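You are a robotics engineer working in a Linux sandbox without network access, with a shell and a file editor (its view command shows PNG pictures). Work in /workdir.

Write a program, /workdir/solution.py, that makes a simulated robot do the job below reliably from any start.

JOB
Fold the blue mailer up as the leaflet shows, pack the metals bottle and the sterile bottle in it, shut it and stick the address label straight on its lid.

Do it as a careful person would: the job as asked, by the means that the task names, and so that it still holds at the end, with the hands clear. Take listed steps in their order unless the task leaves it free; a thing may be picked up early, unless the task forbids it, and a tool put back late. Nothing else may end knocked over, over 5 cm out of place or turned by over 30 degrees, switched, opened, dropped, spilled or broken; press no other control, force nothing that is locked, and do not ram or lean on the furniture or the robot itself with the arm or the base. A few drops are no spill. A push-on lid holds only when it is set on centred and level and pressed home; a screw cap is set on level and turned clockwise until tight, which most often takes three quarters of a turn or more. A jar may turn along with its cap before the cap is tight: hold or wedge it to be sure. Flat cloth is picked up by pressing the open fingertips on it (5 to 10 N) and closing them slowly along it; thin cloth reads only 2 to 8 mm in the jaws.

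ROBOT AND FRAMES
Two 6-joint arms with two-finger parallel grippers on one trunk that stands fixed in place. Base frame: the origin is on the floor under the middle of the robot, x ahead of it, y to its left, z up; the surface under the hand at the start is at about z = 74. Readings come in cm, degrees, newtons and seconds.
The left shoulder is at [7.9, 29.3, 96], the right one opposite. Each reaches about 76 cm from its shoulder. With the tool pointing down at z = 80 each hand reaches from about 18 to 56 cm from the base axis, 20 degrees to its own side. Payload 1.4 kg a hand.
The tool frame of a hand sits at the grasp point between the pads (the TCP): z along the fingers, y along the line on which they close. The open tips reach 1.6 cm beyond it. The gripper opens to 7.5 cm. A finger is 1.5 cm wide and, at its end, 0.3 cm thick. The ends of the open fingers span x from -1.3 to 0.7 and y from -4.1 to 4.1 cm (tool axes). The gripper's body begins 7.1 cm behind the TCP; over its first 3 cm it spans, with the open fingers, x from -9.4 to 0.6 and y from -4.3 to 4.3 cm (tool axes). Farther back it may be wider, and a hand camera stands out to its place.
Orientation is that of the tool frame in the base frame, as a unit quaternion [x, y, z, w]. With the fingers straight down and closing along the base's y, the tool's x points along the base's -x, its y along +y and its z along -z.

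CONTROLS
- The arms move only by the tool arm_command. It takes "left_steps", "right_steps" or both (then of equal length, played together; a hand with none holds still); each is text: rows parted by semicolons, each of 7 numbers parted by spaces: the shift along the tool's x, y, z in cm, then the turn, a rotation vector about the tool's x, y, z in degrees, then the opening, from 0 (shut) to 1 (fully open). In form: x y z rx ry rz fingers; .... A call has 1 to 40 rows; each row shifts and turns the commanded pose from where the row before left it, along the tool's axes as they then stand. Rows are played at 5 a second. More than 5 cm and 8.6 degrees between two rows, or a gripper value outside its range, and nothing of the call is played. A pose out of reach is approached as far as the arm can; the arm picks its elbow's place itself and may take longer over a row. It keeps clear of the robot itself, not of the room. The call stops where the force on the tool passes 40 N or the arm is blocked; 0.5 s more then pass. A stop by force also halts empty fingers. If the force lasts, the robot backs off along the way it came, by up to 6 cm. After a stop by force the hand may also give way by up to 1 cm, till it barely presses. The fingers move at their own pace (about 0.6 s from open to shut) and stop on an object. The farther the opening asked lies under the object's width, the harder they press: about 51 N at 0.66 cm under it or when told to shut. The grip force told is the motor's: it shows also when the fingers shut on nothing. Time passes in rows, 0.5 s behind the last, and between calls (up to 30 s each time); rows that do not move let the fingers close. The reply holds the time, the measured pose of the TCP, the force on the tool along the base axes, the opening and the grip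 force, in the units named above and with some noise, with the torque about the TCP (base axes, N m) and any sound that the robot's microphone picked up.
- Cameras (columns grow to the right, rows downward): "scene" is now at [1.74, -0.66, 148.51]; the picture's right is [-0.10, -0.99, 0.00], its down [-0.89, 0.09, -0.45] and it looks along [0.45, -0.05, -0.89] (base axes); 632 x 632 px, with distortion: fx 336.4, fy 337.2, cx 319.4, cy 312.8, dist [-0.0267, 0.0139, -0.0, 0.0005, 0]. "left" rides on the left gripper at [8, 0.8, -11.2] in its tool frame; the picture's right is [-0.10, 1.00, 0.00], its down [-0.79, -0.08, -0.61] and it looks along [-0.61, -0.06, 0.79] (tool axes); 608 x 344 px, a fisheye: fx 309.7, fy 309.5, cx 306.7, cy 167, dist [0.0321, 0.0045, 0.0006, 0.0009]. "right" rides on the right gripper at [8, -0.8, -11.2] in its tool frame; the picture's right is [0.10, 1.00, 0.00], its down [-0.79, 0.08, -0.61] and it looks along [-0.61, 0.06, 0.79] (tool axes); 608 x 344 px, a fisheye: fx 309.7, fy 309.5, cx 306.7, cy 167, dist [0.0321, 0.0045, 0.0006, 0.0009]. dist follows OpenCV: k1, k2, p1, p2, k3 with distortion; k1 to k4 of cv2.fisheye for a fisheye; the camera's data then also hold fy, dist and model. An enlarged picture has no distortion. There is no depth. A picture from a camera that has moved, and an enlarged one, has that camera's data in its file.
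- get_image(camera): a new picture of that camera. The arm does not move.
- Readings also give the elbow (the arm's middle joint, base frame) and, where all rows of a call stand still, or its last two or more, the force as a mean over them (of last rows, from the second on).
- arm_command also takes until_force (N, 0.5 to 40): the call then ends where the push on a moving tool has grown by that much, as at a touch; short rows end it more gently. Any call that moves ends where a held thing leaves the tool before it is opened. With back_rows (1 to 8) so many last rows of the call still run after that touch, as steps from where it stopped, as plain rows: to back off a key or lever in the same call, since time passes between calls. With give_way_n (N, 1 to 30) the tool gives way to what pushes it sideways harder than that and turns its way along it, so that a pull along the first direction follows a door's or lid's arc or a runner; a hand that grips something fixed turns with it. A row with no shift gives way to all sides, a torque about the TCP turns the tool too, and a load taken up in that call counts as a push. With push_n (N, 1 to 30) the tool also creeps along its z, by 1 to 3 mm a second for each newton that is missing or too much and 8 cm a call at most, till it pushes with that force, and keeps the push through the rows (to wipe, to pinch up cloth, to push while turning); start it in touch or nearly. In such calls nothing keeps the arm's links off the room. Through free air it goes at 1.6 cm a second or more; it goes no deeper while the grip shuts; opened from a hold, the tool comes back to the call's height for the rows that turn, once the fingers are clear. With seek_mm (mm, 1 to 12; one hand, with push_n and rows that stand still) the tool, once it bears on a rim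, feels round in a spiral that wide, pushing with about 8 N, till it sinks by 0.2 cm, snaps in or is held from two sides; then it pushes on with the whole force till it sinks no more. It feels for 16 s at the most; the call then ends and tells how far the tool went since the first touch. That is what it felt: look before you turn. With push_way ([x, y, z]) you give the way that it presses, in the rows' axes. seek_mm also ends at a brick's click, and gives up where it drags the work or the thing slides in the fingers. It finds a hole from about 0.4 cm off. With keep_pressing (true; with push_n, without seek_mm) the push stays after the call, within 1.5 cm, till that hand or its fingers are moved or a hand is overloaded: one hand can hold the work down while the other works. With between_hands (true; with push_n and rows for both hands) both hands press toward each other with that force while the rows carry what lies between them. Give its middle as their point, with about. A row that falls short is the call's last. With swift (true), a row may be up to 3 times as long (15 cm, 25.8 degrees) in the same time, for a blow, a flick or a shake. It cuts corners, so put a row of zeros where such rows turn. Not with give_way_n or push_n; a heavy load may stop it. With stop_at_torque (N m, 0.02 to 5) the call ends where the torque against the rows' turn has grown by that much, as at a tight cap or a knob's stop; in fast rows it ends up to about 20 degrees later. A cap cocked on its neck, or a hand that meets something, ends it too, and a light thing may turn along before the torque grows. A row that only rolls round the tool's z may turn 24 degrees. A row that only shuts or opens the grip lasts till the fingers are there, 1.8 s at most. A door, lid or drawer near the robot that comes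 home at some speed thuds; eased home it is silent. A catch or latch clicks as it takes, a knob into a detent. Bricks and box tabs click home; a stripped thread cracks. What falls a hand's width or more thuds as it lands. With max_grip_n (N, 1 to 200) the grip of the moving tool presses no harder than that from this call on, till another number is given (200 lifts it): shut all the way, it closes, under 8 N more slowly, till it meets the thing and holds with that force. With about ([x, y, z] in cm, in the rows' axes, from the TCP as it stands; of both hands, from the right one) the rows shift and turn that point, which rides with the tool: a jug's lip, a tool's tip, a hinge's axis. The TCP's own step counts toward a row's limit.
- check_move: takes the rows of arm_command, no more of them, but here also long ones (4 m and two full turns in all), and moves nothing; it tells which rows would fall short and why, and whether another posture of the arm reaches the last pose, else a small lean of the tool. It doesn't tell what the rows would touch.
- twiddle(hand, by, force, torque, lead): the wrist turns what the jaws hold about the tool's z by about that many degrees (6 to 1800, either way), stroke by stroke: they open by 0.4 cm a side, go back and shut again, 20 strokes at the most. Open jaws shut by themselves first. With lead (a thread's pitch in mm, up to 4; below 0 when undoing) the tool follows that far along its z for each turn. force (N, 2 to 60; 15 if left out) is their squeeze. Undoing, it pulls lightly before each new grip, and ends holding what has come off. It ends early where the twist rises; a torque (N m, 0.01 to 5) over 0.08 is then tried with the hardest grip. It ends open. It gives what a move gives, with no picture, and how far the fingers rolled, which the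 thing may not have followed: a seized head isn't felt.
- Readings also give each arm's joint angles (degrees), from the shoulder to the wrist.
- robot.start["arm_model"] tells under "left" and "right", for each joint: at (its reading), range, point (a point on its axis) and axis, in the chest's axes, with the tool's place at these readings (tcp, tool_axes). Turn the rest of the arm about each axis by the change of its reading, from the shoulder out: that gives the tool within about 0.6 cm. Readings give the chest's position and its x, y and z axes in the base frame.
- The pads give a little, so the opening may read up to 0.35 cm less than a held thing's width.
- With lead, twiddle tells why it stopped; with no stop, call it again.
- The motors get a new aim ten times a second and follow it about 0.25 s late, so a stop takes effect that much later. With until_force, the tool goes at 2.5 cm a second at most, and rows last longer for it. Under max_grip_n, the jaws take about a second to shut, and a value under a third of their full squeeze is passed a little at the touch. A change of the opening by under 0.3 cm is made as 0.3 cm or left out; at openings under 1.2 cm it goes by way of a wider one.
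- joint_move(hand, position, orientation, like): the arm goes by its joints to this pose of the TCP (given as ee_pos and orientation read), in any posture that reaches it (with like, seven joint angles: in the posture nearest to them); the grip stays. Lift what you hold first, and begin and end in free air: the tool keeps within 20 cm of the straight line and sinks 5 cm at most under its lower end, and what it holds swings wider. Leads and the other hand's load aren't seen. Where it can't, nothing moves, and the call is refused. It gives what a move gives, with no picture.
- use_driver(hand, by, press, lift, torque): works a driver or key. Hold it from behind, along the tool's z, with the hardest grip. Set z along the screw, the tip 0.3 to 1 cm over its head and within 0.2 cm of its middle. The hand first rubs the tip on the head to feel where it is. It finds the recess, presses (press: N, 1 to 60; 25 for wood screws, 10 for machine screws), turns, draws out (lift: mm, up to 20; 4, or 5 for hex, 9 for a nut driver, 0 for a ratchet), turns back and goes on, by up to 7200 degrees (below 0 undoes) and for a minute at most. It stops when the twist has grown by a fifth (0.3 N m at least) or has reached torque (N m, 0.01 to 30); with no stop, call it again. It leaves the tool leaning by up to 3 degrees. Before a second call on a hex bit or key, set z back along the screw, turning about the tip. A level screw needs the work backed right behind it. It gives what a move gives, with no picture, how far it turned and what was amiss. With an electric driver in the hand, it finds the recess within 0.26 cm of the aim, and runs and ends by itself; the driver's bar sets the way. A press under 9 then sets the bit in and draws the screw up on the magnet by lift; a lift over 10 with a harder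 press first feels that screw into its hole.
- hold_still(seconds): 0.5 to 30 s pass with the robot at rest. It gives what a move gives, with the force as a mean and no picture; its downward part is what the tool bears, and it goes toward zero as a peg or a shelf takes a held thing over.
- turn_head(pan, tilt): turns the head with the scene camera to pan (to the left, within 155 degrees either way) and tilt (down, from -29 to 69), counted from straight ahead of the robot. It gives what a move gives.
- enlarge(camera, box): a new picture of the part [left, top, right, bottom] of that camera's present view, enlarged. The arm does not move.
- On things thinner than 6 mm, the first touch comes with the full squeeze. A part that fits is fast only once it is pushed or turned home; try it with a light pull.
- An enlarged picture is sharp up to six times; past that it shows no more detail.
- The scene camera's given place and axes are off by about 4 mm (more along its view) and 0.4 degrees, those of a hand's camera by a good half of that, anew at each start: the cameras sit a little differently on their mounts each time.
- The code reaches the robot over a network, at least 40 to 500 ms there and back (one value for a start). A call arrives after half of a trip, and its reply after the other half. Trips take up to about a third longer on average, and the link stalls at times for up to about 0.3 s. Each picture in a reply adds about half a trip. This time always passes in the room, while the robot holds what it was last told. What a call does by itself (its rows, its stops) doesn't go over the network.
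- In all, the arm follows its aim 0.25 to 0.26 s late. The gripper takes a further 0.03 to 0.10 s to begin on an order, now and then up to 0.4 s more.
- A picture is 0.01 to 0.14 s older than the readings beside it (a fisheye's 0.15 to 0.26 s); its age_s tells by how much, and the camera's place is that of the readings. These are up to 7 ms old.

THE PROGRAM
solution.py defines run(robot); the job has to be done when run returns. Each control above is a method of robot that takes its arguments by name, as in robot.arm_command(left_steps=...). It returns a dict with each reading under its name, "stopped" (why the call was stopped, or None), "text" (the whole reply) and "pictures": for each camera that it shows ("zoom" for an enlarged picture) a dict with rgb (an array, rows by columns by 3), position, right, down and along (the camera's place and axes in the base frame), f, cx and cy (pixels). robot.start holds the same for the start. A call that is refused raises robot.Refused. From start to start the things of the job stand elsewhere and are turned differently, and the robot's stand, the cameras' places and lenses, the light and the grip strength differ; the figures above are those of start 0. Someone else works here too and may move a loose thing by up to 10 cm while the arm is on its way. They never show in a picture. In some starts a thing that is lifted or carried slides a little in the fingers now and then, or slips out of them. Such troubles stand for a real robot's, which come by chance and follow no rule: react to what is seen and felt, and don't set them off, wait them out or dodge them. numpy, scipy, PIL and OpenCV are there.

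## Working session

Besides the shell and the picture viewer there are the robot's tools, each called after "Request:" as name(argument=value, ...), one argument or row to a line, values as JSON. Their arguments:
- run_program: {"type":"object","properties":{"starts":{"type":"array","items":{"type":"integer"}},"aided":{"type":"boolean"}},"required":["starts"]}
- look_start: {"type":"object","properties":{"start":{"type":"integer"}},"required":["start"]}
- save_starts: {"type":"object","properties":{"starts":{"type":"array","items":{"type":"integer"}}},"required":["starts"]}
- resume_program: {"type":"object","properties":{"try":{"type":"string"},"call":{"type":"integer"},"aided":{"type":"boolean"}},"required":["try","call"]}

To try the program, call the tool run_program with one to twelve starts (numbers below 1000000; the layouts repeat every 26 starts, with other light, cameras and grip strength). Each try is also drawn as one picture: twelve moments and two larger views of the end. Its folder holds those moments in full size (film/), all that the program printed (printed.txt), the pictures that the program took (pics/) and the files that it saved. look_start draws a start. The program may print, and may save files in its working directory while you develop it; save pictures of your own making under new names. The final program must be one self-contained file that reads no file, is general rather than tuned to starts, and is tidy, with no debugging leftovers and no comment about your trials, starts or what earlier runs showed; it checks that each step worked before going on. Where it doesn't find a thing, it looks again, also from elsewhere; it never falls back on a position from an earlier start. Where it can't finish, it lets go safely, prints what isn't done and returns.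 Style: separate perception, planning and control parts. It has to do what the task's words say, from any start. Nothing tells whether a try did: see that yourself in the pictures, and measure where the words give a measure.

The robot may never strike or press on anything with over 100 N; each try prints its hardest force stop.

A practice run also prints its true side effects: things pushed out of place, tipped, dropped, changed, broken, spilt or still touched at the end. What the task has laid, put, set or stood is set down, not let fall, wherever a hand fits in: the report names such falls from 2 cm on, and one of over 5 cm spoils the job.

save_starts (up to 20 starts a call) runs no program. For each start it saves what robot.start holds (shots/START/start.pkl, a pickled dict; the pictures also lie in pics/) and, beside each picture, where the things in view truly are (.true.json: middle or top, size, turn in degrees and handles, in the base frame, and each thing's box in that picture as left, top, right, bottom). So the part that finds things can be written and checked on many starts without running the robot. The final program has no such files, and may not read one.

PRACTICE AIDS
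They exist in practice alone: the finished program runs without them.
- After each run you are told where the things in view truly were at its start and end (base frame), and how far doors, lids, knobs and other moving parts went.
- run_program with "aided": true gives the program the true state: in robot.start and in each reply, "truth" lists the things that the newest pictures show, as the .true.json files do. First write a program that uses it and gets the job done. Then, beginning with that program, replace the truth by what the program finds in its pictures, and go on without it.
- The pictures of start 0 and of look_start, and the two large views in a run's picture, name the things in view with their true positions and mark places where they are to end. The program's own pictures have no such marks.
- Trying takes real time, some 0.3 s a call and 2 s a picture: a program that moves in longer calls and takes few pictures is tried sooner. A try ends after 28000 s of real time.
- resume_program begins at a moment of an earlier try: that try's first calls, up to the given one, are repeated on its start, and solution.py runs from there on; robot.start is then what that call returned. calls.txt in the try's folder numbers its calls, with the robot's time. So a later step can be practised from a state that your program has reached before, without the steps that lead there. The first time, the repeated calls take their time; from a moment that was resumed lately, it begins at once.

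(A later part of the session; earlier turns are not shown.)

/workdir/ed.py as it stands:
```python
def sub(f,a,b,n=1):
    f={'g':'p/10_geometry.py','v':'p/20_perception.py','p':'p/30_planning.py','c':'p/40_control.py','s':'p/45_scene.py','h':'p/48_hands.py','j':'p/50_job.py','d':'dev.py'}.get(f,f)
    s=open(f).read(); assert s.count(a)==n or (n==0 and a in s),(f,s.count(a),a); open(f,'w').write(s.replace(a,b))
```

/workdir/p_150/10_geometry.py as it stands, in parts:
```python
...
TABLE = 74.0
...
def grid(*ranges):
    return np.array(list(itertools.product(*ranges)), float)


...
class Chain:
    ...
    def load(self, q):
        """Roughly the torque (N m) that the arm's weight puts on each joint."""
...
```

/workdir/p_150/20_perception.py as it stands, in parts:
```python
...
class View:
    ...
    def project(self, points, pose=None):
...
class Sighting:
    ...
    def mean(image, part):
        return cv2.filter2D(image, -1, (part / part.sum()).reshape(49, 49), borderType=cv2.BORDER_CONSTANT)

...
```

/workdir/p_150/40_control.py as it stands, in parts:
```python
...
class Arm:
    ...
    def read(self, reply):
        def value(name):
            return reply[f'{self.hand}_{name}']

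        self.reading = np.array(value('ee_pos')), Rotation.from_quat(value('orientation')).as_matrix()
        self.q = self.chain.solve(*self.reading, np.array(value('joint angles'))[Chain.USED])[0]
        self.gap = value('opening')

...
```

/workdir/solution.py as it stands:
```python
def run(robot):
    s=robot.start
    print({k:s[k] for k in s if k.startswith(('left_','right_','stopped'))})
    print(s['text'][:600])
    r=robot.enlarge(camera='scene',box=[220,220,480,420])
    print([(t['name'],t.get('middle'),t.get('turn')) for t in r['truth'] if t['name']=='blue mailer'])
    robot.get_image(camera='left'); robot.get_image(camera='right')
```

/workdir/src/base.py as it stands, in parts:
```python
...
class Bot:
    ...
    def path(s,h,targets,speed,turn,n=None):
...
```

Request:
resume_program(
  try="152_start289",
  call=49,
  aided=true,
)

```text
start 289: the program ran to its end; ended at 123 s after 3 calls; force stops 0; side effects: kit mailer flap is still touched; kit mailer right side is still touched; picture: runs/155_start289/film.png
truly, at the start (base frame, cm): blue mailer middle [46.2, -5.0, 74.1], turned 95.0 degrees; metals bottle middle [33.2, 21.1, 75.7], turned -41.0 degrees; blue mailer inside top [45.8, -5.0, 74.2], turned 95.0 degrees; sterile bottle middle [43.4, 32.2, 75.7], turned 148.0 degrees; address label middle [32.9, -32.7, 81.5], turned -109.0 degrees; blue mailer left back ear middle [39.6, -17.2, 74.1], turned to 0.0 degrees (shut 90.0, open 0.0); blue mailer left lid wing middle [31.5, -16.9, 74.1], turned to 0.0 degrees (shut 90.0, open 0.0); label feeder middle [37.0, -34.1, 77.7], turned -109.0 degrees; blue mailer left outer wall middle [47.3, -17.0, 74.1], turned to 0.0 degrees (shut 90.0, open 0.0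); blue mailer left wall top middle [47.5, -19.8, 74.1], turned to 0.0 degrees (shut 90.0, open 0.0); blue mailer lid middle [30.8, -6.3, 74.1], turned to -0.0 degrees (shut 90.0, open 0.0); blue mailer back wall middle [38.5, -5.6, 74.1], turned to -0.0 degrees (shut 90.0, open 0.0); blue mailer left inner wall middle [47.7, -22.4, 74.1], turned to 0.0 degrees (shut 90.0, open 0.0); blue mailer tuck flap middle [23.5, -6.9, 74.1], turned to -0.0 degrees (shut 90.0, open 0.0); blue mailer right lid wing middle [29.7, 4.2, 74.1], turned to 0.0 degrees (shut 90.0, open 0.0); blue mailer left front ear middle [54.9, -15.9, 74.1], turned to -0.0 degrees (shut 90.0, open 0.0)
truly, at the end (base frame, cm): blue mailer middle [28.9, -17.7, 74.1], turned 37.0 degrees; metals bottle middle [44.3, 51.7, 75.7], turned -89.0 degrees; blue mailer inside top [28.6, -17.4, 74.2], turned 37.0 degrees; sterile bottle middle [43.4, 32.2, 75.7], turned 148.0 degrees; address label middle [32.9, -32.7, 81.5], turned -109.0 degrees; blue mailer right outer wall middle [38.6, -10.5, 74.1], turned to 0.0 degrees (shut 90.0, open 0.0); blue mailer right front ear middle [42.8, -16.9, 74.1], turned to 0.1 degrees (shut 90.0, open 0.0); blue mailer right wall top middle [40.8, -8.8, 74.1], turned to 0.9 degrees (shut 90.0, open 0.0); blue mailer right inner wall middle [42.9, -7.2, 74.1], turned to -0.0 degrees (shut 90.0, open 0.0); blue mailer right back ear middle [33.6, -4.6, 74.1], turned to 0.2 degrees (shut 90.0, open 0.0); blue mailer front wall middle [33.5, -23.9, 74.1], turned to 0.3 degrees (shut 90.0, open 0.0); blue mailer back wall middle [24.2, -11.5, 74.1], turned to -0.0 degrees (shut 90.0, open 0.0); blue mailer right lid wing middle [28.0, 1.2, 74.1], turned to 0.4 degrees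 (shut 90.0, open 0.0); label feeder middle [37.0, -34.1, 77.7], turned -109.0 degrees; blue mailer lid middle [19.6, -5.3, 74.1], turned to 0.0 degrees (shut 90.0, open 0.0); blue mailer left front ear middle [24.1, -30.8, 74.1], turned to 0.0 degrees (shut 90.0, open 0.0)
truly, parts that move: blue mailer left back ear turns from 90 (shut) to 0 (open) degrees: 0 at the start, 0 to 0.2 on the way, 0.2 at the end; blue mailer left lid wing turns from 90 (shut) to 0 (open) degrees: 0 at the start, 0 to 0.1 on the way, 0.1 at the end; blue mailer left outer wall turns from 90 (shut) to 0 (open) degrees: 0 at the start, 0 to 0 on the way, -0 at the end; blue mailer left wall top turns from 90 (shut) to 0 (open) degrees: 0 at the start, 0 to 0 on the way, 0 at the end; blue mailer lid turns from 90 (shut) to 0 (open) degrees: -0 at the start, -0 to -0 on the way, 0 at the end; blue mailer back wall turns from 90 (shut) to 0 (open) degrees: -0 at the start, -0 to -0 on the way, -0 at the end; blue mailer left inner wall turns from 90 (shut) to 0 (open) degrees: 0 at the start, 0 to 0 on the way, 0 at the end; blue mailer tuck flap turns from 90 (shut) to 0 (open) degrees: -0 at the start, -0 to 0.2 on the way, 0.2 at the end
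{'stopped': 'stopped in row 39 (left hand): the arm was blocked (hand on something outside); the commanded pose is now the measured one', 'left_ee_pos': [40.3, 12.58, 75.72], 'left_orientation': [0.47, 0.874, -0.074, -0.101], 'left_wrist_force': [5.7, -3.0, 3.4], 'left_wrist_torque': [0.0, 0.01, 0.0], 'left_opening': 0.0, 'left_finger_force': 38.7, 'left_joint angles': [26.7, 58.5, 0.0, 71.5, 61.8, 81.9, -30.7], 'left_elbow': [27.9, 19.0, 109.8], 'right_ee_pos': [38.12, -13.74, 76.13], 'right_orientation': [-0.511, 0.834, 0.092, 0.189], 'right_wrist_force': [-1.8, -1.2, 3.2], 'right_wrist_torque': [0.0, -0.04, 0.03], 'right_opening': 0.0, 'right_finger_force': 38.3, 'right_joint angles': [25.1, 28.2, 0.0, 125.4, 5.7, 77.4, -35.6], 'right_elbow': [19.12, -23.91, 119.28], 'stopped in row 39 (left hand)': 'the arm was blocked (hand on something outside); the commanded pose is now the measured one'}
time: 120.8
left_ee_pos: [40.3, 12.58, 75.72]
left_orientation: [0.47, 0.874, -0.074, -0.101]
left_wrist_force: [5.7, -3.0, 3.4]
left_wrist_torque: [0.0, 0.01, 0.0]
left_opening: 0.0
left_finger_force: 38.7
left_joint angles: [26.7, 58.5, 0.0, 71.5, 61.8, 81.9, -30.7]
left_elbow: [27.9, 19.0, 109.8]
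right_ee_pos: [38.12, -13.74, 76.13]
right_orientation: [-0.511, 0.834, 0.092, 0.189]
right_wrist_force: [-1.8, -1.2, 3.2]
right_wrist_torque: [0.0, -0.04, 0.03]
right_opening: 0.0
right_finger_force: 38.3
right_joint angles: [25.1, 28.2, 0.0, 125.4, 5.7, 77.4, -35.6]
right_elbow: [19.12, -23.91, 1
[('blue mailer', None, None)]
```

```bash
cd /workdir && grep -n "^class MailerFinder" p/20_perception.py; sed -n '/^class MailerFinder/,/def _shifted_onto_blue/p' p/20_perception.py; sed -n '/    def refine/,/^def \|^class /p' p/20_perception.py | head -90; grep -n "def table_edge" -A22 p/20_perception.py; grep -n "^class Bench" -A22 p/30_planning.py; python3 -c "
import json; S=json.load(open('runs/153_start289/state0041.json')); print({k:(v if len(str(v))<120 else '...') for k,v in S.items()})"
```

```text
144:class MailerFinder:
class MailerFinder:
    """Fits the mailer's place and its crease angles to one picture of the head camera.

    Other blue is given as the points on the table's plane that it covers in the picture; these count for nothing.
    """

    def __init__(self, view, other_blue):
        self.view = view
        self.shrink = 1.0
        self.blue = self.counted = None
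        self.clear = np.ones(view.blueness.shape, np.uint8)
        for pixel in view.project(other_blue, view.given).astype(int).tolist():
            cv2.circle(self.clear, pixel, int(view.focal[0] / 180) + 1, 0, -1)
        logs = np.log(view.smooth + 8)
        self.gradient = np.dstack([cv2.Sobel(logs, -1, *order, scale=1 / 8) for order in ((1, 0), (0, 1))])

    def _prepare(self, mailer, cell, anywhere=False):
        """Makes a small picture of the blue patches at the mailer, with pixels of about that many cm."""
        distance = np.linalg.norm(mailer.origin - self.view.pose[0])
        self.shrink = min(1.0, distance / self.view.focal[0] / cell)
        blue = cv2.morphologyEx((self.view.blueness > View.BLUE).astype(np.uint8), cv2.MORPH_OPEN, np.ones((3, 3)))
        outlines, _ = cv2.findContours(cv2.morphologyEx(blue, cv2.MORPH_CLOSE, np.ones((9, 9))), cv2.RETR_EXTERNAL,
                                       cv2.CHAIN_APPROX_SIMPLE)
        drawn = cv2.convexHull(self.view.project(mailer.cloud()).astype(np.int32))
        patches = [line for line in outlines if cv2.contourArea(line) > 15 * (self.view.focal[0] / distance) ** 2
                   and (anywhere or cv2.intersectConvexConvex(drawn, cv2.convexHull(line))[0] > cv2.contourArea(line) / 4)]
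        self.blue = shrunk(cv2.drawContours(0 * blue, patches, -1, 1, -1) * self.clear, self.shrink)
        self.counted = shrunk(self.clear, self.shrink)

    def silhouette(self, mailer):
        picture = np.zeros(self.blue.shape, np.uint8)
        for name in PANELS:
            corners = (self.view.project(mailer.outline(name)) + 0.5) * self.shrink - 0.5
            cv2.fillPoly(picture, [np.round(corners * 16).astype(np.int32)], 1, shift=4)
        return picture * self.counted

    def overlap(self, mailer):
        drawn = self.silhouette(mailer)
        return np.minimum(drawn, self.blue).sum() / max(1.0, np.maximum(drawn, self.blue).sum())

    def stray(self, mailer):
        """The share of the blue that lies well outside the mailer; hands that hide some of it add nothing."""
        self._prepare(mailer, 0.3)
        return (self.blue * (1 - cv2.dilate(self.silhouette(mailer), np.ones((9, 9))))).sum() / max(1.0, self.blue.sum())

    def _shifted_onto_blue(self, mailer, reach):
    def refine(self, mailer, spreads, reaches=(8, 4, 3)):
        """Moves the silhouette onto the picture's; spreads tells which creases may turn, and about how far."""
        names, first = list(spreads), mailer
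        spread = np.array([5, 5, 20, *spreads.values()], float)

        def state(values):
            return Mailer(*(first.origin[:2] + values[:2]), first.yaw + values[2],
                          first.angles | {name: first.angles[name] + change for name, change in zip(names, values[3:])})

        values = np.zeros(len(spread))
        for reach in reaches:
            rim = Rim(self.view, state(values))
            rim.match_silhouette(reach)
            values = least_squares(lambda v: np.r_[robust(rim.misfit(rim.points(state(v)), None), reach / 3), v / spread],
                                   values, x_scale=spread, max_nfev=6).x
        return state(values)

    def fit(self, guess, ranges, locked=()):
        """The mailer as the picture shows it, and how well it fits; ranges gives the angles that creases may have."""
        def scanned(mailer, step):
            self._prepare(mailer, 0.2)
            for name, (low, high) in ranges.items():
                mailer = self.scan(mailer, name, np.r_[mailer.angles[name], np.arange(low, high + 1, step)])
            return mailer

        spreads = {name: 3.0 for name, angle in guess.angles.items() if angle and name not in locked} | dict.fromkeys(ranges, 8.0)
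        self._prepare(guess, 0.2)
        mailer = self.refine(scanned(guess, 6), spreads)
        if self.overlap(mailer) < 0.95:
            moved = self.refine(scanned(self.search(guess, 14, 60), 6), spreads)
            mailer = max(mailer, moved, key=self.overlap)
        mailer = scanned(mailer, 3)
        refined = self.refine(mailer, spreads)
        if self.overlap(refined) > self.overlap(mailer) - 0.02:
            mailer = refined
        return mailer, self.overlap(mailer)


def fit_lid(view, mailer):
358:def table_edge(view):
359-    """How far ahead the table's near edge is: coming from the table, the first line on which the colour changes."""
360-    picture, points = view.from_above((13, -40), (35, 80), 0.25)
361-    colour = np.log(picture + 8)
362-    bare = (colour[..., 2] - colour[..., 0] < View.BLUE) & (picture.min(2) > 0)
363-    change = np.abs(colour[3:] - colour[:-3]).max(2)
364-    change = np.array([np.percentile(line[seen], 35) if seen.any() else 0 for line, seen in zip(change, bare[3:] & bare[:-3])])
365-    farthest = np.flatnonzero(change > min(0.06, change.max() / 2)).max()
366-    row = max(range(max(0, farthest - 4), farthest + 1), key=lambda i: change[i])
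367-    return points[row + 1, 0, 0]
368-
369-
370-def table_colour(view):
371-    """The logarithm of the bare table's colour."""
372-    picture = view.from_above((38, -50), (24, 100), 1)[0].reshape(-1, 3)
373-    picture = picture[picture[:, 2] < 1.4 * picture[:, 0]]
374-    return np.log(np.median(picture[picture[:, 1] > 0.7 * np.percentile(picture[:, 1], 70)], axis=0) + 8)
375-
376-
377-def head_grey(view):
378-    """The head camera's colour for grey, from the table, which is a little greener than that."""
379-    return (np.exp(table_colour(view)) - 8) / (0.98, 1.02, 1)
380-
137:class Bench:
138-    """The table's near edge, and what stands on the table besides the mailer."""
139-
140-    def __init__(self):
141-        self.edge, self.leaflet, self.feeder, self.bottles = 20.0, np.zeros((0, 3)), None, {}
142-
143-    def fixed(self):
144-        """Balls that cover the things which have to stay where they are."""
145-        balls = [np.c_[self.leaflet + (1.2 + 0.3 * w, 0, w), np.full(len(self.leaflet), 1.2)] for w in (0, 4, 8, 12, 16, 20)]
146-        if self.feeder is not None:
147-            balls.append(self.feeder.balls(grid(np.linspace(-4.8, 4.8, 5), np.linspace(-0.2, 9, 5), (0, 3.2, 6.3)), 1.4))
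148-        return np.vstack(balls)
149-
150-    def loose(self, without=None):
151-        return np.vstack([np.zeros((0, 4))] + [bottle_balls(bottle) for name, bottle in self.bottles.items() if name != without])
152-
153-    def balls(self, without=None):
154-        return np.vstack([self.fixed(), self.loose(without)])
155-
156-
157-class Surroundings:
158-    """What one arm has to keep clear of: the table, the other arm and some balls."""
159-
{'E': '...', 'bands': '...', 'hg': [91.36009216308594, 92.76174657485065, 97.23943328857422], 'gg': '...', 'he': [0.0, 0.0, 0.0, 0.0, 0.0, 0.0], 'm': '...', 'edge': 20.75, 'ob': '...', 'leaflet': '...', 'feeder': [33.373333333333335, -32.876666666666665, 250.33333333333334], 'bottles': '...', 'gap': {'left': 0, 'right': 0}, 'n': 41}
```

```bash
cd /workdir && grep -n "class View" -A62 p/20_perception.py | grep -n "def \|given" ; grep -n "^TABLE\|^CARD\|^FACING\|^HEAD_TILT" p/*.py; python3 - <<'E'
import glob,json,numpy as np,cv2,os
from PIL import Image
for d in sorted(glob.glob('runs/15[12]_start*')):
    f=d+'/pics/006_scene'
    if not os.path.exists(f+'.png'): f=sorted(glob.glob(d+'/pics/*scene.png'))[2][:-4]
    c=json.load(open(f+'.json')); im=np.array(Image.open(f+'.png').convert('RGB')).astype(float).mean(2)
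    R=np.array([c['right'],c['down'],c['along']]); p=np.array(c['position'])
    xs=np.arange(8,40,.1); out=[]
    for y in (-25,25):
        P=np.c_[xs,np.full(len(xs),y),np.full(len(xs),74)]; q=(P-p)@R.T; a=q[:,:2]/q[:,2:]; r2=(a**2).sum(1,keepdims=True); k=c['dist']
        a=a*(1+k[0]*r2+k[1]*r2**2); px=a*[c.get('f',c.get('fx')),c.get('fy',c.get('f'))]+[c['cx'],c['cy']]
        v=cv2.remap(im.astype(np.float32),px[:,0].astype(np.float32)[None],px[:,1].astype(np.float32)[None],1)[0]
        out.append(xs[np.argmax(v>np.median(v[60:100])*1.5+5)].round(1))
    print(d[-3:],out,end='; ')
E
```

```text
6:12-    def __init__(self, picture, grey=np.ones(3), mount_error=np.zeros(6)):
12:18-        self.given = np.array(picture['position'], float), Rotation.from_matrix(axes).as_matrix()
19:25-    def corrected(self, error):
21:27-        position, axes = self.given
24:30-    def project(self, points, pose=None):
42:48-    def sample(image, pixels, outside=np.nan):
45:51-    def from_above(self, corner, size, step, height=TABLE):
57:63-    def __init__(self, view, mailer, pose=None, names=PANELS):
p/10_geometry.py:24:TABLE = 74.0
p/10_geometry.py:147:CARD = 0.16
p/10_geometry.py:152:FACING = -90.0
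p/50_job.py:8:HEAD_TILT = 62
266 [np.float64(19.0), np.float64(18.8)]; 267 [np.float64(20.0), np.float64(19.7)]; 268 [np.float64(18.4), np.float64(18.7)]; 269 [np.float64(19.7), np.float64(19.9)]; 270 [np.float64(19.0), np.float64(18.8)]; 271 [np.float64(19.7), np.float64(19.7)]; 272 [np.float64(20.3), np.float64(20.0)]; 273 [np.float64(19.6), np.float64(19.6)]; 274 [np.float64(19.3), np.float64(19.0)]; 275 [np.float64(19.0), np.float64(18.8)]; 276 [np.float64(18.9), np.float64(18.5)]; 277 [np.float64(19.9), np.float64(19.6)]; 278 [np.float64(19.1), np.float64(19.5)]; 279 [np.float64(19.1), np.float64(19.5)]; 280 [np.float64(19.5), np.float64(19.4)]; 281 [np.float64(18.8), np.float64(18.9)]; 282 [np.float64(19.1), np.float64(19.0)]; 283 [np.float64(19.1), np.float64(18.9)]; 284 [np.float64(18.5), np.float64(18.5)]; 285 [np.float64(19.0), np.float64(18.6)]; 286 [np.float64(19.0), np.float64(19.3)]; 287 [np.float64(19.6), np.float64(19.4)]; 288 [np.float64(18.9), np.float64(19.2)]; 289 [np.float64(19.7), np.float64(19.9)]; 
```

```bash
cd /workdir && grep -n "^def grid" -A4 p/*.py && cat > e156.py <<'E'
exec(open('ed.py').read())
sub('v','''    Other blue is given as the points on the table's plane that it covers in the picture; these count for nothing.
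    """

''','''    Other blue is given as the points on the table's plane that it covers in the picture; these count for nothing,
    nor does the part of that plane which the robot's own deck hides.
    """

    DECK = grid((5, 19.5), (-50, 50), [TABLE])

''')
sub('v','''            cv2.circle(self.clear, pixel, int(view.focal[0] / 180) + 1, 0, -1)
''','''            cv2.circle(self.clear, pixel, int(view.focal[0] / 180) + 1, 0, -1)
        cv2.fillConvexPoly(self.clear, cv2.convexHull(view.project(self.DECK, view.given).astype(np.int32)), 0)
''')
E
python3 e156.py; sed -n 30,46p p/20_perception.py; cp runs/153_start289/state0041.json runs/152_start289/state0057.json; sed -i 's/"n": 41/"n": 57/' runs/152_start289/state0057.json; ./m.py "152_start289:57:1:2:DETAIL=('slide',); j.on=('',); j.look()"
```

```text
p/10_geometry.py:155:def grid(*ranges):
p/10_geometry.py-156-    return np.array(list(itertools.product(*ranges)), float)
p/10_geometry.py-157-
p/10_geometry.py-158-
p/10_geometry.py-159-class Frame:
    def project(self, points, pose=None):
        position, axes = pose or self.pose
        local = (np.asarray(points, float) - position) @ axes
        across, depth, k = local[..., :2], local[..., 2:], self.dist
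        if self.model == 'fisheye':
            radius = np.linalg.norm(across, axis=-1, keepdims=True) + 1e-9
            angle = np.arctan2(radius, depth)
            flat = across / radius * angle * np.polyval([*k[3::-1], 1], angle ** 2)
        else:
            flat = across / np.maximum(depth, 1e-3)
            if self.model:
                square = np.minimum((flat ** 2).sum(-1, keepdims=True), 4)
                tangential = np.array([k[3], k[2]])
                flat = (flat * (np.polyval([k[4], k[1], k[0], 1], square) + 2 * (flat @ tangential)[..., None])
                        + tangential * square)
        return flat * self.focal + self.centre

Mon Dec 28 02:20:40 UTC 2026
```

Request:
resume_program(
  try="152_start289",
  call=57,
  aided=true,
)

```text
start 289: the program ran to its end; ended at 355 s after 105 calls; force stops 1, the hardest at 40 N; side effects: none; picture: runs/156_start289/film.png
truly, at the start (base frame, cm): blue mailer middle [46.2, -5.0, 74.1], turned 95.0 degrees; metals bottle middle [33.2, 21.1, 75.7], turned -41.0 degrees; blue mailer inside top [45.8, -5.0, 74.2], turned 95.0 degrees; sterile bottle middle [43.4, 32.2, 75.7], turned 148.0 degrees; address label middle [32.9, -32.7, 81.5], turned -109.0 degrees; blue mailer left back ear middle [39.6, -17.2, 74.1], turned to 0.0 degrees (shut 90.0, open 0.0); blue mailer left lid wing middle [31.5, -16.9, 74.1], turned to 0.0 degrees (shut 90.0, open 0.0); label feeder middle [37.0, -34.1, 77.7], turned -109.0 degrees; blue mailer left outer wall middle [47.3, -17.0, 74.1], turned to 0.0 degrees (shut 90.0, open 0.0); blue mailer left wall top middle [47.5, -19.8, 74.1], turned to 0.0 degrees (shut 90.0, open 0.0); blue mailer lid middle [30.8, -6.3, 74.1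], turned to -0.0 degrees (shut 90.0, open 0.0); blue mailer back wall middle [38.5, -5.6, 74.1], turned to -0.0 degrees (shut 90.0, open 0.0); blue mailer left inner wall middle [47.7, -22.4, 74.1], turned to 0.0 degrees (shut 90.0, open 0.0); blue mailer tuck flap middle [23.5, -6.9, 74.1], turned to -0.0 degrees (shut 90.0, open 0.0); blue mailer right lid wing middle [29.7, 4.2, 74.1], turned to 0.0 degrees (shut 90.0, open 0.0); blue mailer left front ear middle [54.9, -15.9, 74.1], turned to -0.0 degrees (shut 90.0, open 0.0)
truly, at the end (base frame, cm): blue mailer middle [35.2, 1.9, 74.1], turned -91.0 degrees; metals bottle middle [44.3, 51.7, 75.7], turned -89.0 degrees; blue mailer inside top [35.6, 1.9, 74.2], turned -91.0 degrees; sterile bottle middle [43.4, 32.2, 75.7], turned 148.0 degrees; address label middle [32.9, -32.7, 81.5], turned -109.0 degrees; label feeder middle [37.0, -34.1, 77.7], turned -109.0 degrees; blue mailer left inner wall middle [35.5, 19.4, 74.1], turned to 0.2 degrees (shut 90.0, open 0.0); blue mailer right inner wall middle [34.9, -15.6, 74.1], turned to -0.0 degrees (shut 90.0, open 0.0); blue mailer left wall top middle [35.5, 16.7, 74.1], turned to -0.2 degrees (shut 90.0, open 0.0); blue mailer left front ear middle [27.8, 13.7, 74.1], turned to 0.1 degrees (shut 90.0, open 0.0); blue mailer right wall top middle [35.0, -12.9, 74.1], turned to 0.7 degrees (shut 90.0, open 0.0); blue mailer left outer wall middle [35.4, 14.0, 74.1], turned to -0.0 degrees (shut 90.0, open 0.0); blue mailer right front ear middle [27.4, -9.6, 74.1], turned to 0.1 degrees (shut 90.0, open 0.0); blue mailer right outer wall middle [35.0, -10.2, 74.1], turned to 0.1 degrees (shut 90.0, open 0.0); blue mailer left back ear middle [43.1, 13.4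, 74.1], turned to 0.2 degrees (shut 90.0, open 0.0); blue mailer right back ear middle [42.7, -9.9, 74.1], turned to 0.3 degrees (shut 90.0, open 0.0)
truly, parts that move: blue mailer left back ear turns from 90 (shut) to 0 (open) degrees: 0 at the start, 0 to 0.2 on the way, 0.2 at the end; blue mailer left lid wing turns from 90 (shut) to 0 (open) degrees: 0 at the start, 0 to 0.2 on the way, 0.2 at the end; blue mailer left outer wall turns from 90 (shut) to 0 (open) degrees: 0 at the start, -0.3 to 0.2 on the way, -0 at the end; blue mailer left wall top turns from 90 (shut) to 0 (open) degrees: 0 at the start, -0.2 to 0 on the way, -0.2 at the end; blue mailer lid turns from 90 (shut) to 0 (open) degrees: -0 at the start, -0 to 0.1 on the way, -0 at the end; blue mailer back wall turns from 90 (shut) to 0 (open) degrees: -0 at the start, -0.1 to -0 on the way, 0 at the end; blue mailer left inner wall turns from 90 (shut) to 0 (open) degrees: 0 at the start, 0 to 0.5 on the way, 0.2 at the end; blue mailer tuck flap turns from 90 (shut) to 0 (open) degrees: -0 at the start, -0 to 0.3 on the way, 0 at the end
THROUGH #162
```

```bash
cd /workdir && cut -c1-170 runs/156_start289/log.txt | grep -v "^ *aim" | head -70
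```

```text
 look#62 (29.3 -18.2 36)d[ 0.4 -0.5]-1 ov0.97 
== 1 laying the blank square
   63  L[ 7.4  7.2 11.5]0.0/38 <-2 F[-1.  1. -1.] R[ -6.6 -15.1  16.9]1.5/0 <-19 F[-0. -0. -0.] | [-0.1  0.6] 1
   64  L[ 7.4  7.2 11.5]0.0/38 <-2 F[ 1.  1. -2.] R[-1.5 -7.1 10.5]0.0/38 <-25 F[ 3. -2.  1.] | [-0.1  0.6] 1
   66  L[ 7.4 10.5  1.5]0.0/38 <-2 F[-1.  0.  1.] R[-1.4 -4.2  1.7]0.0/39 <-25 F[-1. -1.  2.] | [-0.1  0.6] 1
  STOP 67 stopped in row 3 (right hand): the force on the tool passed its limit at 40 N (the readings are from after the
   67  L[ 7.4 10.1  1.3]0.0/38 <-2 F[ 1. -0.  2.] R[-1.  -4.3  1.4]0.0/0 <-26 F[-0.  0.  0.] | [-0.1  0.6] 1
   68  L[ 7.4 10.3  1.1]0.0/38 <-2 F[ 1. -1.  5.] R[-1.2 -4.3  1.3]0.0/0 <-25 F[ 2. -1.  4.] | [-0.1  0.6] 1
   69  L[ 7.5 10.3  1.1]0.0/38 <-2 F[-1. -3.  2.] R[-1.2 -4.3  1.3]0.0/0 <-25 F[ 4. -1.  3.] | [-0.1  0.6] 1
   70  L[21.1  6.1  0.8]0.0/38 <-2 F[-4.  6. 11.] R[4.4 2.5 1.2]0.0/0 <-25 F[-6. -2. 10.] | [7.9 3.2] -34
   71  L[ 7.2  8.2 10.6]0.0/38 <17 F[-0.  0. -2.] R[-1.9 -6.8 11. ]0.0/0 <-9 F[-1.  1. -2.] | [ 0.3 -0.6] 12
 slide#62-71 7/19 -> [  34.  -10. -370.]
 look#74 (34.2 -11.4 2)d[ 0.4 -0.5]-0 ov0.96 
   75  L[-4.5 16.2 10.5]0.0/38 <14 F[ 0. -0.  1.] R[ -2.1 -24.9  17.4]0.0/0 <-11 F[-1.  1. -2.] | [-0.4  0.5] 0
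   76  L[-4.5 16.1 10.5]0.0/38 <14 F[-0.  1.  2.] R[10.7 -1.1 10.7]0.0/0 <-16 F[-2. -1. -1.] | [-0.4  0.5] 0
   78  L[-4.4 18.9  1.6]0.0/38 <14 F[-1. -0.  2.] R[10.6  1.6  1.4]0.0/0 <-16 F[-0. -1.  2.] | [-0.4  0.5] 0
   79  L[-4.3 18.9  0.9]0.0/38 <15 F[-0.  0. 13.] R[10.9  1.8  1.2]0.0/0 <-16 F[ 1. -1. 11.] | [-0.4  0.5] 0
   80  L[-4.2 18.8  1. ]0.0/38 <15 F[ 0. -3.  6.] R[11.   1.7  1.3]0.0/0 <-16 F[-0. -0.  9.] | [-0.4  0.5] 0
   81  L[-4.2 18.8  1. ]0.0/38 <15 F[-0. -0.  5.] R[11.   1.8  1.3]0.0/0 <-16 F[-2. -2. 11.] | [-0.4  0.5] 0
   82  L[21.6 15.2  0.7]0.0/38 <16 F[-6.  6.  9.] R[1.7 1.6 1.4]0.0/0 <-15 F[ 5. -2.  9.] | [-0.7 10.4] -79
   83  L[-5.2 16.7 10.5]0.0/38 <21 F[ 1.  6. -0.] R[10.8 -2.  10.9]0.0/0 <22 F[ 1.  1. -4.] | [ 2. -2.] 17
 slide#74-83 13/14 -> [  35.    1. -454.]
 look#86 (33.9 -1.9 -77)d[ 0.6 -0.8]+0 ov0.96 
   87  L[-16.6  -4.3  10.5]0.0/38 <25 F[-0.  1.  2.] | [-0.9 -0.5] 0
   88  L[-16.6  -4.2  10.5]0.0/38 <25 F[-0.  0.  1.] R[ 7.3 -4.3 10.3]0.0/0 <19 F[0. 0. 2.] | [-0.9 -0.5] 0
   90  L[-16.4  -1.1   1.6]0.0/38 <25 F[ 1. -0.  2.] R[ 7.5 -1.4  1.3]0.0/0 <19 F[-1. -1.  2.] | [-0.9 -0.5] 0
   91  L[-16.3  -1.    0.9]0.0/38 <25 F[-0. -1. 18.] R[ 7.4 -1.   1.2]0.0/0 <19 F[ 0. -1. 15.] | [-0.9 -0.5] 0
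   92  L[-16.3  -0.9   0.9]0.0/38 <26 F[-2.  1. 11.] R[ 7.4 -0.9  1.3]0.0/0 <19 F[1. 0. 8.] | [-0.9 -0.5] 0
   93  L[-16.3  -0.9   1. ]0.0/38 <26 F[-1. -1. 11.] R[ 7.4 -0.8  1.4]0.0/0 <19 F[-1. -4. 11.] | [-0.9 -0.5] 0
   94  L[-19.6   7.2   0.8]0.0/38 <25 F[ 0. -6.  8.] R[ 3.9 -1.   1.2]0.0/0 <17 F[ 5. -2.  9.] | [-3.4  2.1] -14
   95  L[-17.1  -4.4  10.6]0.0/38 <20 F[-0. -0. -2.] R[ 8.5 -4.5 10.8]0.0/0 <21 F[ 1.  1. -2.] | [ 0.2 -0.8] 4
 slide#86-95 4/4 -> [  36.    2. -455.]
 look#98 (35.9 1.5 -91)d[ 0.7 -0.4]-0 ov0.96 
   done #98 t0 cpu9
== 2 checking the arms against the blank
 look#101 (35.9 1.5 -91)d[ 0.7 -0.4]-0 ov0.96 
 calibrate#102-130 left 0.44 [-0.  -0.9  1.7 -1.   0.4 -0.3] [ 0.9 -0.6 -0.2]
 look#132 (35.9 1.4 -91)d[ 0.7 -0.5]-0 ov0.98 
 calibrate#132-160 right 0.39 [ 0.5 -0.8  0.9  2.2  2.2 -2.4] [ 1.8  0.  -0.6]
 look#162 (35.8 1.4 -91)d[ 0.6 -0.5]-0 ov0.98 
   done #162 t0 cpu14
```

```bash
cd /workdir && rm -rf p_157 && cp -r p p_157 && cat p/[0-9]*.py > solution.py && python3 -m py_compile solution.py && awk 'length>132' solution.py | wc -l; diff sol_152.py solution.py
```

```text
0
547c547,548
<     Other blue is given as the points on the table's plane that it covers in the picture; these count for nothing.
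---
>     Other blue is given as the points on the table's plane that it covers in the picture; these count for nothing,
>     nor does the part of that plane which the robot's own deck hides.
549a551,552
>     DECK = grid((5, 19.5), (-50, 50), [TABLE])
> 
556a560
>         cv2.fillConvexPoly(self.clear, cv2.convexHull(view.project(self.DECK, view.given).astype(np.int32)), 0)
```

Request:
run_program(
  starts=[309,310,311,312,313,314,315,316,317,318,319,320],
)

```text
start 309: the program ran to its end; ended at 1400 s after 647 calls; force stops 0; side effects: none; picture: runs/157_start309/film.png
truly, at the start (base frame, cm): blue mailer middle [42.5, 2.5, 74.1], turned 126.0 degrees; metals bottle middle [55.7, 30.7, 75.7], turned -27.0 degrees; blue mailer inside top [42.2, 2.3, 74.2], turned 126.0 degrees; sterile bottle middle [55.0, 40.7, 75.7], turned 83.0 degrees; address label middle [49.4, -34.5, 81.5], turned -73.0 degrees; blue mailer lid middle [30.0, -6.6, 74.1], turned to -0.0 degrees (shut 90.0, open 0.0); blue mailer back wall middle [36.2, -2.1, 74.1], turned to -0.0 degrees (shut 90.0, open 0.0); blue mailer tuck flap middle [24.0, -10.9, 74.1], turned to -0.0 degrees (shut 90.0, open 0.0); blue mailer left lid wing middle [36.1, -15.3, 74.1], turned to 0.0 degrees (shut 90.0, open 0.0); blue mailer left back ear middle [43.2, -11.4, 74.1], turned to 0.0 degrees (shut 90.0, open 0.0); blue mailer right lid wing middle [23.6, 1.8, 74.1], turned to 0.0 degrees (shut 90.0, open 0.0); blue mailer right back ear middle [29.5, 7.4, 74.1], turned to 0.0 degrees (shut 90.0, open 0.0); blue mailer right inner wall middle [32.2, 16.7, 74.1], turned to 0.0 degrees (shut 90.0, open 0.0); blue mailer right wall top middle [33.8, 14.5, 74.1],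 turned to 0.0 degrees (shut 90.0, open 0.0); blue mailer left outer wall middle [49.6, -7.3, 74.1], turned to -0.0 degrees (shut 90.0, open 0.0); blue mailer right outer wall middle [35.4, 12.3, 74.1], turned to 0.0 degrees (shut 90.0, open 0.0)
truly, at the end (base frame, cm): blue mailer middle [40.7, 10.4, 74.1], turned -86.0 degrees; metals bottle middle [40.3, 13.3, 75.9], turned -85.0 degrees; blue mailer inside top [41.1, 10.4, 74.2], turned -86.0 degrees; sterile bottle middle [41.8, 7.5, 75.9], turned 96.0 degrees; address label middle [41.3, 8.8, 79.0], turned -86.0 degrees; blue mailer left wall top middle [40.1, 19.7, 79.1], turned to 92.5 degrees (shut 90.0, open 0.0); blue mailer left front ear middle [37.0, 19.5, 76.5], turned to 89.5 degrees (shut 90.0, open 0.0); blue mailer left outer wall middle [40.1, 20.0, 76.6], turned to 89.5 degrees (shut 90.0, open 0.0); blue mailer left lid wing middle [40.0, 19.0, 77.1], turned to 92.6 degrees (shut 90.0, open 0.0); blue mailer left inner wall middle [40.1, 19.5, 76.6], turned to 86.7 degrees (shut 90.0, open 0.0); label feeder middle [53.5, -33.2, 77.7], turned -73.0 degrees; blue mailer front wall middle [35.4, 10.0, 76.6], turned to 89.2 degrees (shut 90.0, open 0.0); blue mailer lid middle [40.8, 10.4, 78.9], turned to 91.0 degrees (shut 90.0, open 0.0); blue mailer tuck flap middle [35.6, 10.0, 76.5], turned to 88.5 degrees (shut 90.0, open 0.0); blue mailer back wall middle [46.0, 10.8, 76.6], turned to 91.3 degrees (shut 90.0, open 0.0)
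truly, parts that move: blue mailer lid turns from 90 (shut) to 0 (open) degrees: -0 at the start, -6.5 to 91.2 on the way, 91 at the end; blue mailer back wall turns from 90 (shut) to 0 (open) degrees: -0 at the start, -1.2 to 155 on the way, 91.3 at the end; blue mailer tuck flap turns from 90 (shut) to 0 (open) degrees: -0 at the start, -1.3 to 115.3 on the way, 88.5 at the end; blue mailer left lid wing turns from 90 (shut) to 0 (open) degrees: 0 at the start, -1.3 to 172 on the way, 92.6 at the end; blue mailer left back ear turns from 90 (shut) to 0 (open) degrees: 0 at the start, -32.3 to 142.2 on the way, 89.5 at the end; blue mailer right lid wing turns from 90 (shut) to 0 (open) degrees: 0 at the start, 0 to 172 on the way, 101.7 at the end; blue mailer right back ear turns from 90 (shut) to 0 (open) degrees: 0 at the start, -31.2 to 147.4 on the way, 89.5 at the end; blue mailer right inner wall turns from 90 (shut) to 0 (open) degrees: 0 at the start, 0 to 125.5 on the way, 92.2 at the end

start 310: the program ran to its end; ended at 1714 s after 803 calls; force stops 1, the hardest at 40 N; side effects: none; picture: runs/157_start310/film.png
truly, at the start (base frame, cm): blue mailer middle [50.1, 5.5, 74.1], turned -130.0 degrees; metals bottle middle [49.1, 29.3, 75.7], turned 84.0 degrees; blue mailer inside top [50.4, 5.2, 74.2], turned -130.0 degrees; sterile bottle middle [57.2, 40.4, 75.7], turned -76.0 degrees; address label middle [63.7, -25.1, 81.5], turned -96.0 degrees; blue mailer right inner wall middle [38.8, -7.8, 74.1], turned to 0.0 degrees (shut 90.0, open 0.0); blue mailer left front ear middle [51.8, 19.3, 74.1], turned to -0.0 degrees (shut 90.0, open 0.0); blue mailer right front ear middle [36.8, 1.6, 74.1], turned to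 -0.0 degrees (shut 90.0, open 0.0); blue mailer right wall top middle [40.5, -5.8, 74.1], turned to 0.0 degrees (shut 90.0, open 0.0); blue mailer front wall middle [44.2, 10.5, 74.1], turned to 0.0 degrees (shut 90.0, open 0.0); blue mailer right outer wall middle [42.3, -3.7, 74.1], turned to 0.0 degrees (shut 90.0, open 0.0); blue mailer right back ear middle [48.4, -8.3, 74.1], turned to 0.0 degrees (shut 90.0, open 0.0); blue mailer left outer wall middle [58.0, 14.7, 74.1], turned to 0.0 degrees (shut 90.0, open 0.0); blue mailer left wall top middle [59.7, 16.8, 74.1], turned to 0.0 degrees (shut 90.0, open 0.0); blue mailer left inner wall middle [61.5, 18.8, 74.1], turned to 0.0 degrees (shut 90.0, open 0.0); blue mailer right lid wing middle [55.2, -12.7, 74.1], turned to 0.0 degrees (shut 90.0, open 0.0)
truly, at the end (base frame, cm): blue mailer middle [43.6, 0.7, 74.1], turned -95.0 degrees; metals bottle middle [44.0, 3.4, 75.9], turned 87.0 degrees; address label middle [43.4, -1.8, 79.0], turned -96.0 degrees; blue mailer left front ear middle [41.4, 10.3, 76.5], turned to 89.5 degrees (shut 90.0, open 0.0); blue mailer left wall top middle [44.4, 10.1, 79.1], turned to 93.3 degrees (shut 90.0, open 0.0); blue mailer right wall top middle [42.8, -8.6, 79.1], turned to 84.4 degrees (shut 90.0, open 0.0); blue mailer right front ear middle [39.8, -8.4, 76.5], turned to 89.5 degrees (shut 90.0, open 0.0); blue mailer left outer wall middle [44.4, 10.3, 76.6], turned to 89.5 degrees (shut 90.0, open 0.0); blue mailer right outer wall middle [42.8, -8.9, 76.6], turned to 89.5 degrees (shut 90.0, open 0.0); blue mailer left inner wall middle [44.4, 9.8, 76.6], turned to 85.8 degrees (shut 90.0, open 0.0); blue mailer left lid wing middle [44.3, 9.4, 77.1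], turned to 92.5 degrees (shut 90.0, open 0.0); blue mailer right inner wall middle [42.8, -8.3, 76.7], turned to 94.7 degrees (shut 90.0, open 0.0); blue mailer right lid wing middle [42.8, -7.6, 77.1], turned to 101.6 degrees (shut 90.0, open 0.0)
truly, parts that move: blue mailer right inner wall turns from 90 (shut) to 0 (open) degrees: 0 at the start, -0.1 to 126 on the way, 94.7 at the end; blue mailer left front ear turns from 90 (shut) to 0 (open) degrees: -0 at the start, -36 to 143.6 on the way, 89.5 at the end; blue mailer right front ear turns from 90 (shut) to 0 (open) degrees: -0 at the start, -36 to 154.8 on the way, 89.5 at the end; blue mailer right wall top turns from 90 (shut) to 0 (open) degrees: 0 at the start, -0.1 to 87.3 on the way, 84.4 at the end; blue mailer front wall turns from 90 (shut) to 0 (open) degrees: 0 at the start, 0 to 151.7 on the way, 89.3 at the end; blue mailer right outer wall turns from 90 (shut) to 0 (open) degrees: 0 at the start, 0 to 90.8 on the way, 89.5 at the end; blue mailer right back ear turns from 90 (shut) to 0 (open) degrees: 0 at the start, -47.2 to 141.3 on the way, 89.5 at the end; blue mailer left outer wall turns from 90 (shut) to 0 (open) degrees: 0 at the start, -4.1 to 90.6 on the way, 89.5 at the end

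start 311: the program ran to its end; ended at 1487 s after 711 calls; force stops 1, the hardest at 40 N; side effects: none; picture: runs/157_start311/film.png
truly, at the start (base frame, cm): blue mailer middle [42.2, 1.9, 74.1], turned -36.0 degrees; metals bottle middle [38.3, 40.2, 75.7], turned -14.0 degrees; blue mailer inside top [42.4, 2.2, 74.2], turned -36.0 degrees; sterile bottle middle [50.0, 31.6, 75.7], turned 79.0 degrees; address label middle [46.5, -23.9, 81.5], turned -123.0 degrees; label feeder middle [50.1, -26.3, 77.7], turned -123.0 degrees; blue mailer right front ear middle [47.1, -11.1, 74.1], turned to -0.0 degrees (shut 90.0, open 0.0); blue mailer left lid wing middle [42.8, 20.8, 74.1], turned to 0.0 degrees (shut 90.0, open 0.0)
truly, at the end (base frame, cm): blue mailer middle [42.5, 7.0, 74.1], turned -90.0 degrees; sterile bottle middle [42.2, 9.7, 75.9], turned 91.0 degrees; address label middle [42.5, 4.5, 79.0], turned -91.0 degrees; label feeder middle [50.1, -26.3, 77.7], turned -123.0 degrees; blue mailer left wall top middle [42.6, 16.4, 79.1], turned to 87.9 degrees (shut 90.0, open 0.0); blue mailer left front ear middle [39.5, 16.4, 76.5], turned to 89.5 degrees (shut 90.0, open 0.0); blue mailer left outer wall middle [42.6, 16.6, 76.6], turned to 89.5 degrees (shut 90.0, open 0.0); blue mailer left lid wing middle [42.4, 15.7, 77.1], turned to 92.6 degrees (shut 90.0, open 0.0); blue mailer left inner wall middle [42.6, 16.1, 76.7], turned to 91.3 degrees (shut 90.0, open 0.0); blue mailer front wall middle [37.2, 7.0, 76.6], turned to 89.1 degrees (shut 90.0, open 0.0); blue mailer tuck flap middle [37.4, 7.0, 76.5], turned to 88.6 degrees (shut 90.0, open 0.0); blue mailer lid middle [42.5, 7.0, 78.9], turned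 to 90.9 degrees (shut 90.0, open 0.0)
truly, parts that move: blue mailer right front ear turns from 90 (shut) to 0 (open) degrees: -0 at the start, -13.9 to 154.6 on the way, 89.5 at the end; blue mailer left lid wing turns from 90 (shut) to 0 (open) degrees: 0 at the start, 0 to 172 on the way, 92.6 at the end; blue mailer left back ear turns from 90 (shut) to 0 (open) degrees: 0 at the start, -37.6 to 141 on the way, 89.5 at the end; blue mailer left inner wall turns from 90 (shut) to 0 (open) degrees: 0 at the start, 0 to 108.6 on the way, 91.3 at the end; blue mailer left wall top turns from 90 (shut) to 0 (open) degrees: 0 at the start, -1.1 to 103.9 on the way, 87.9 at the end; blue mailer left outer wall turns from 90 (shut) to 0 (open) degrees: -0 at the start, -6.8 to 90.5 on the way, 89.5 at the end; blue mailer tuck flap turns from 90 (shut) to 0 (open) degrees: -0 at the start, -1.3 to 123.8 on the way, 88.6 at the end; blue mailer lid turns from 90 (shut) to 0 (open) degrees: -0 at the start, -4.6 to 91 on the way, 90.9 at the end

start 312: the program ran to its end; ended at 1555 s after 754 calls; force stops 0; side effects: none; picture: runs/157_start312/film.png
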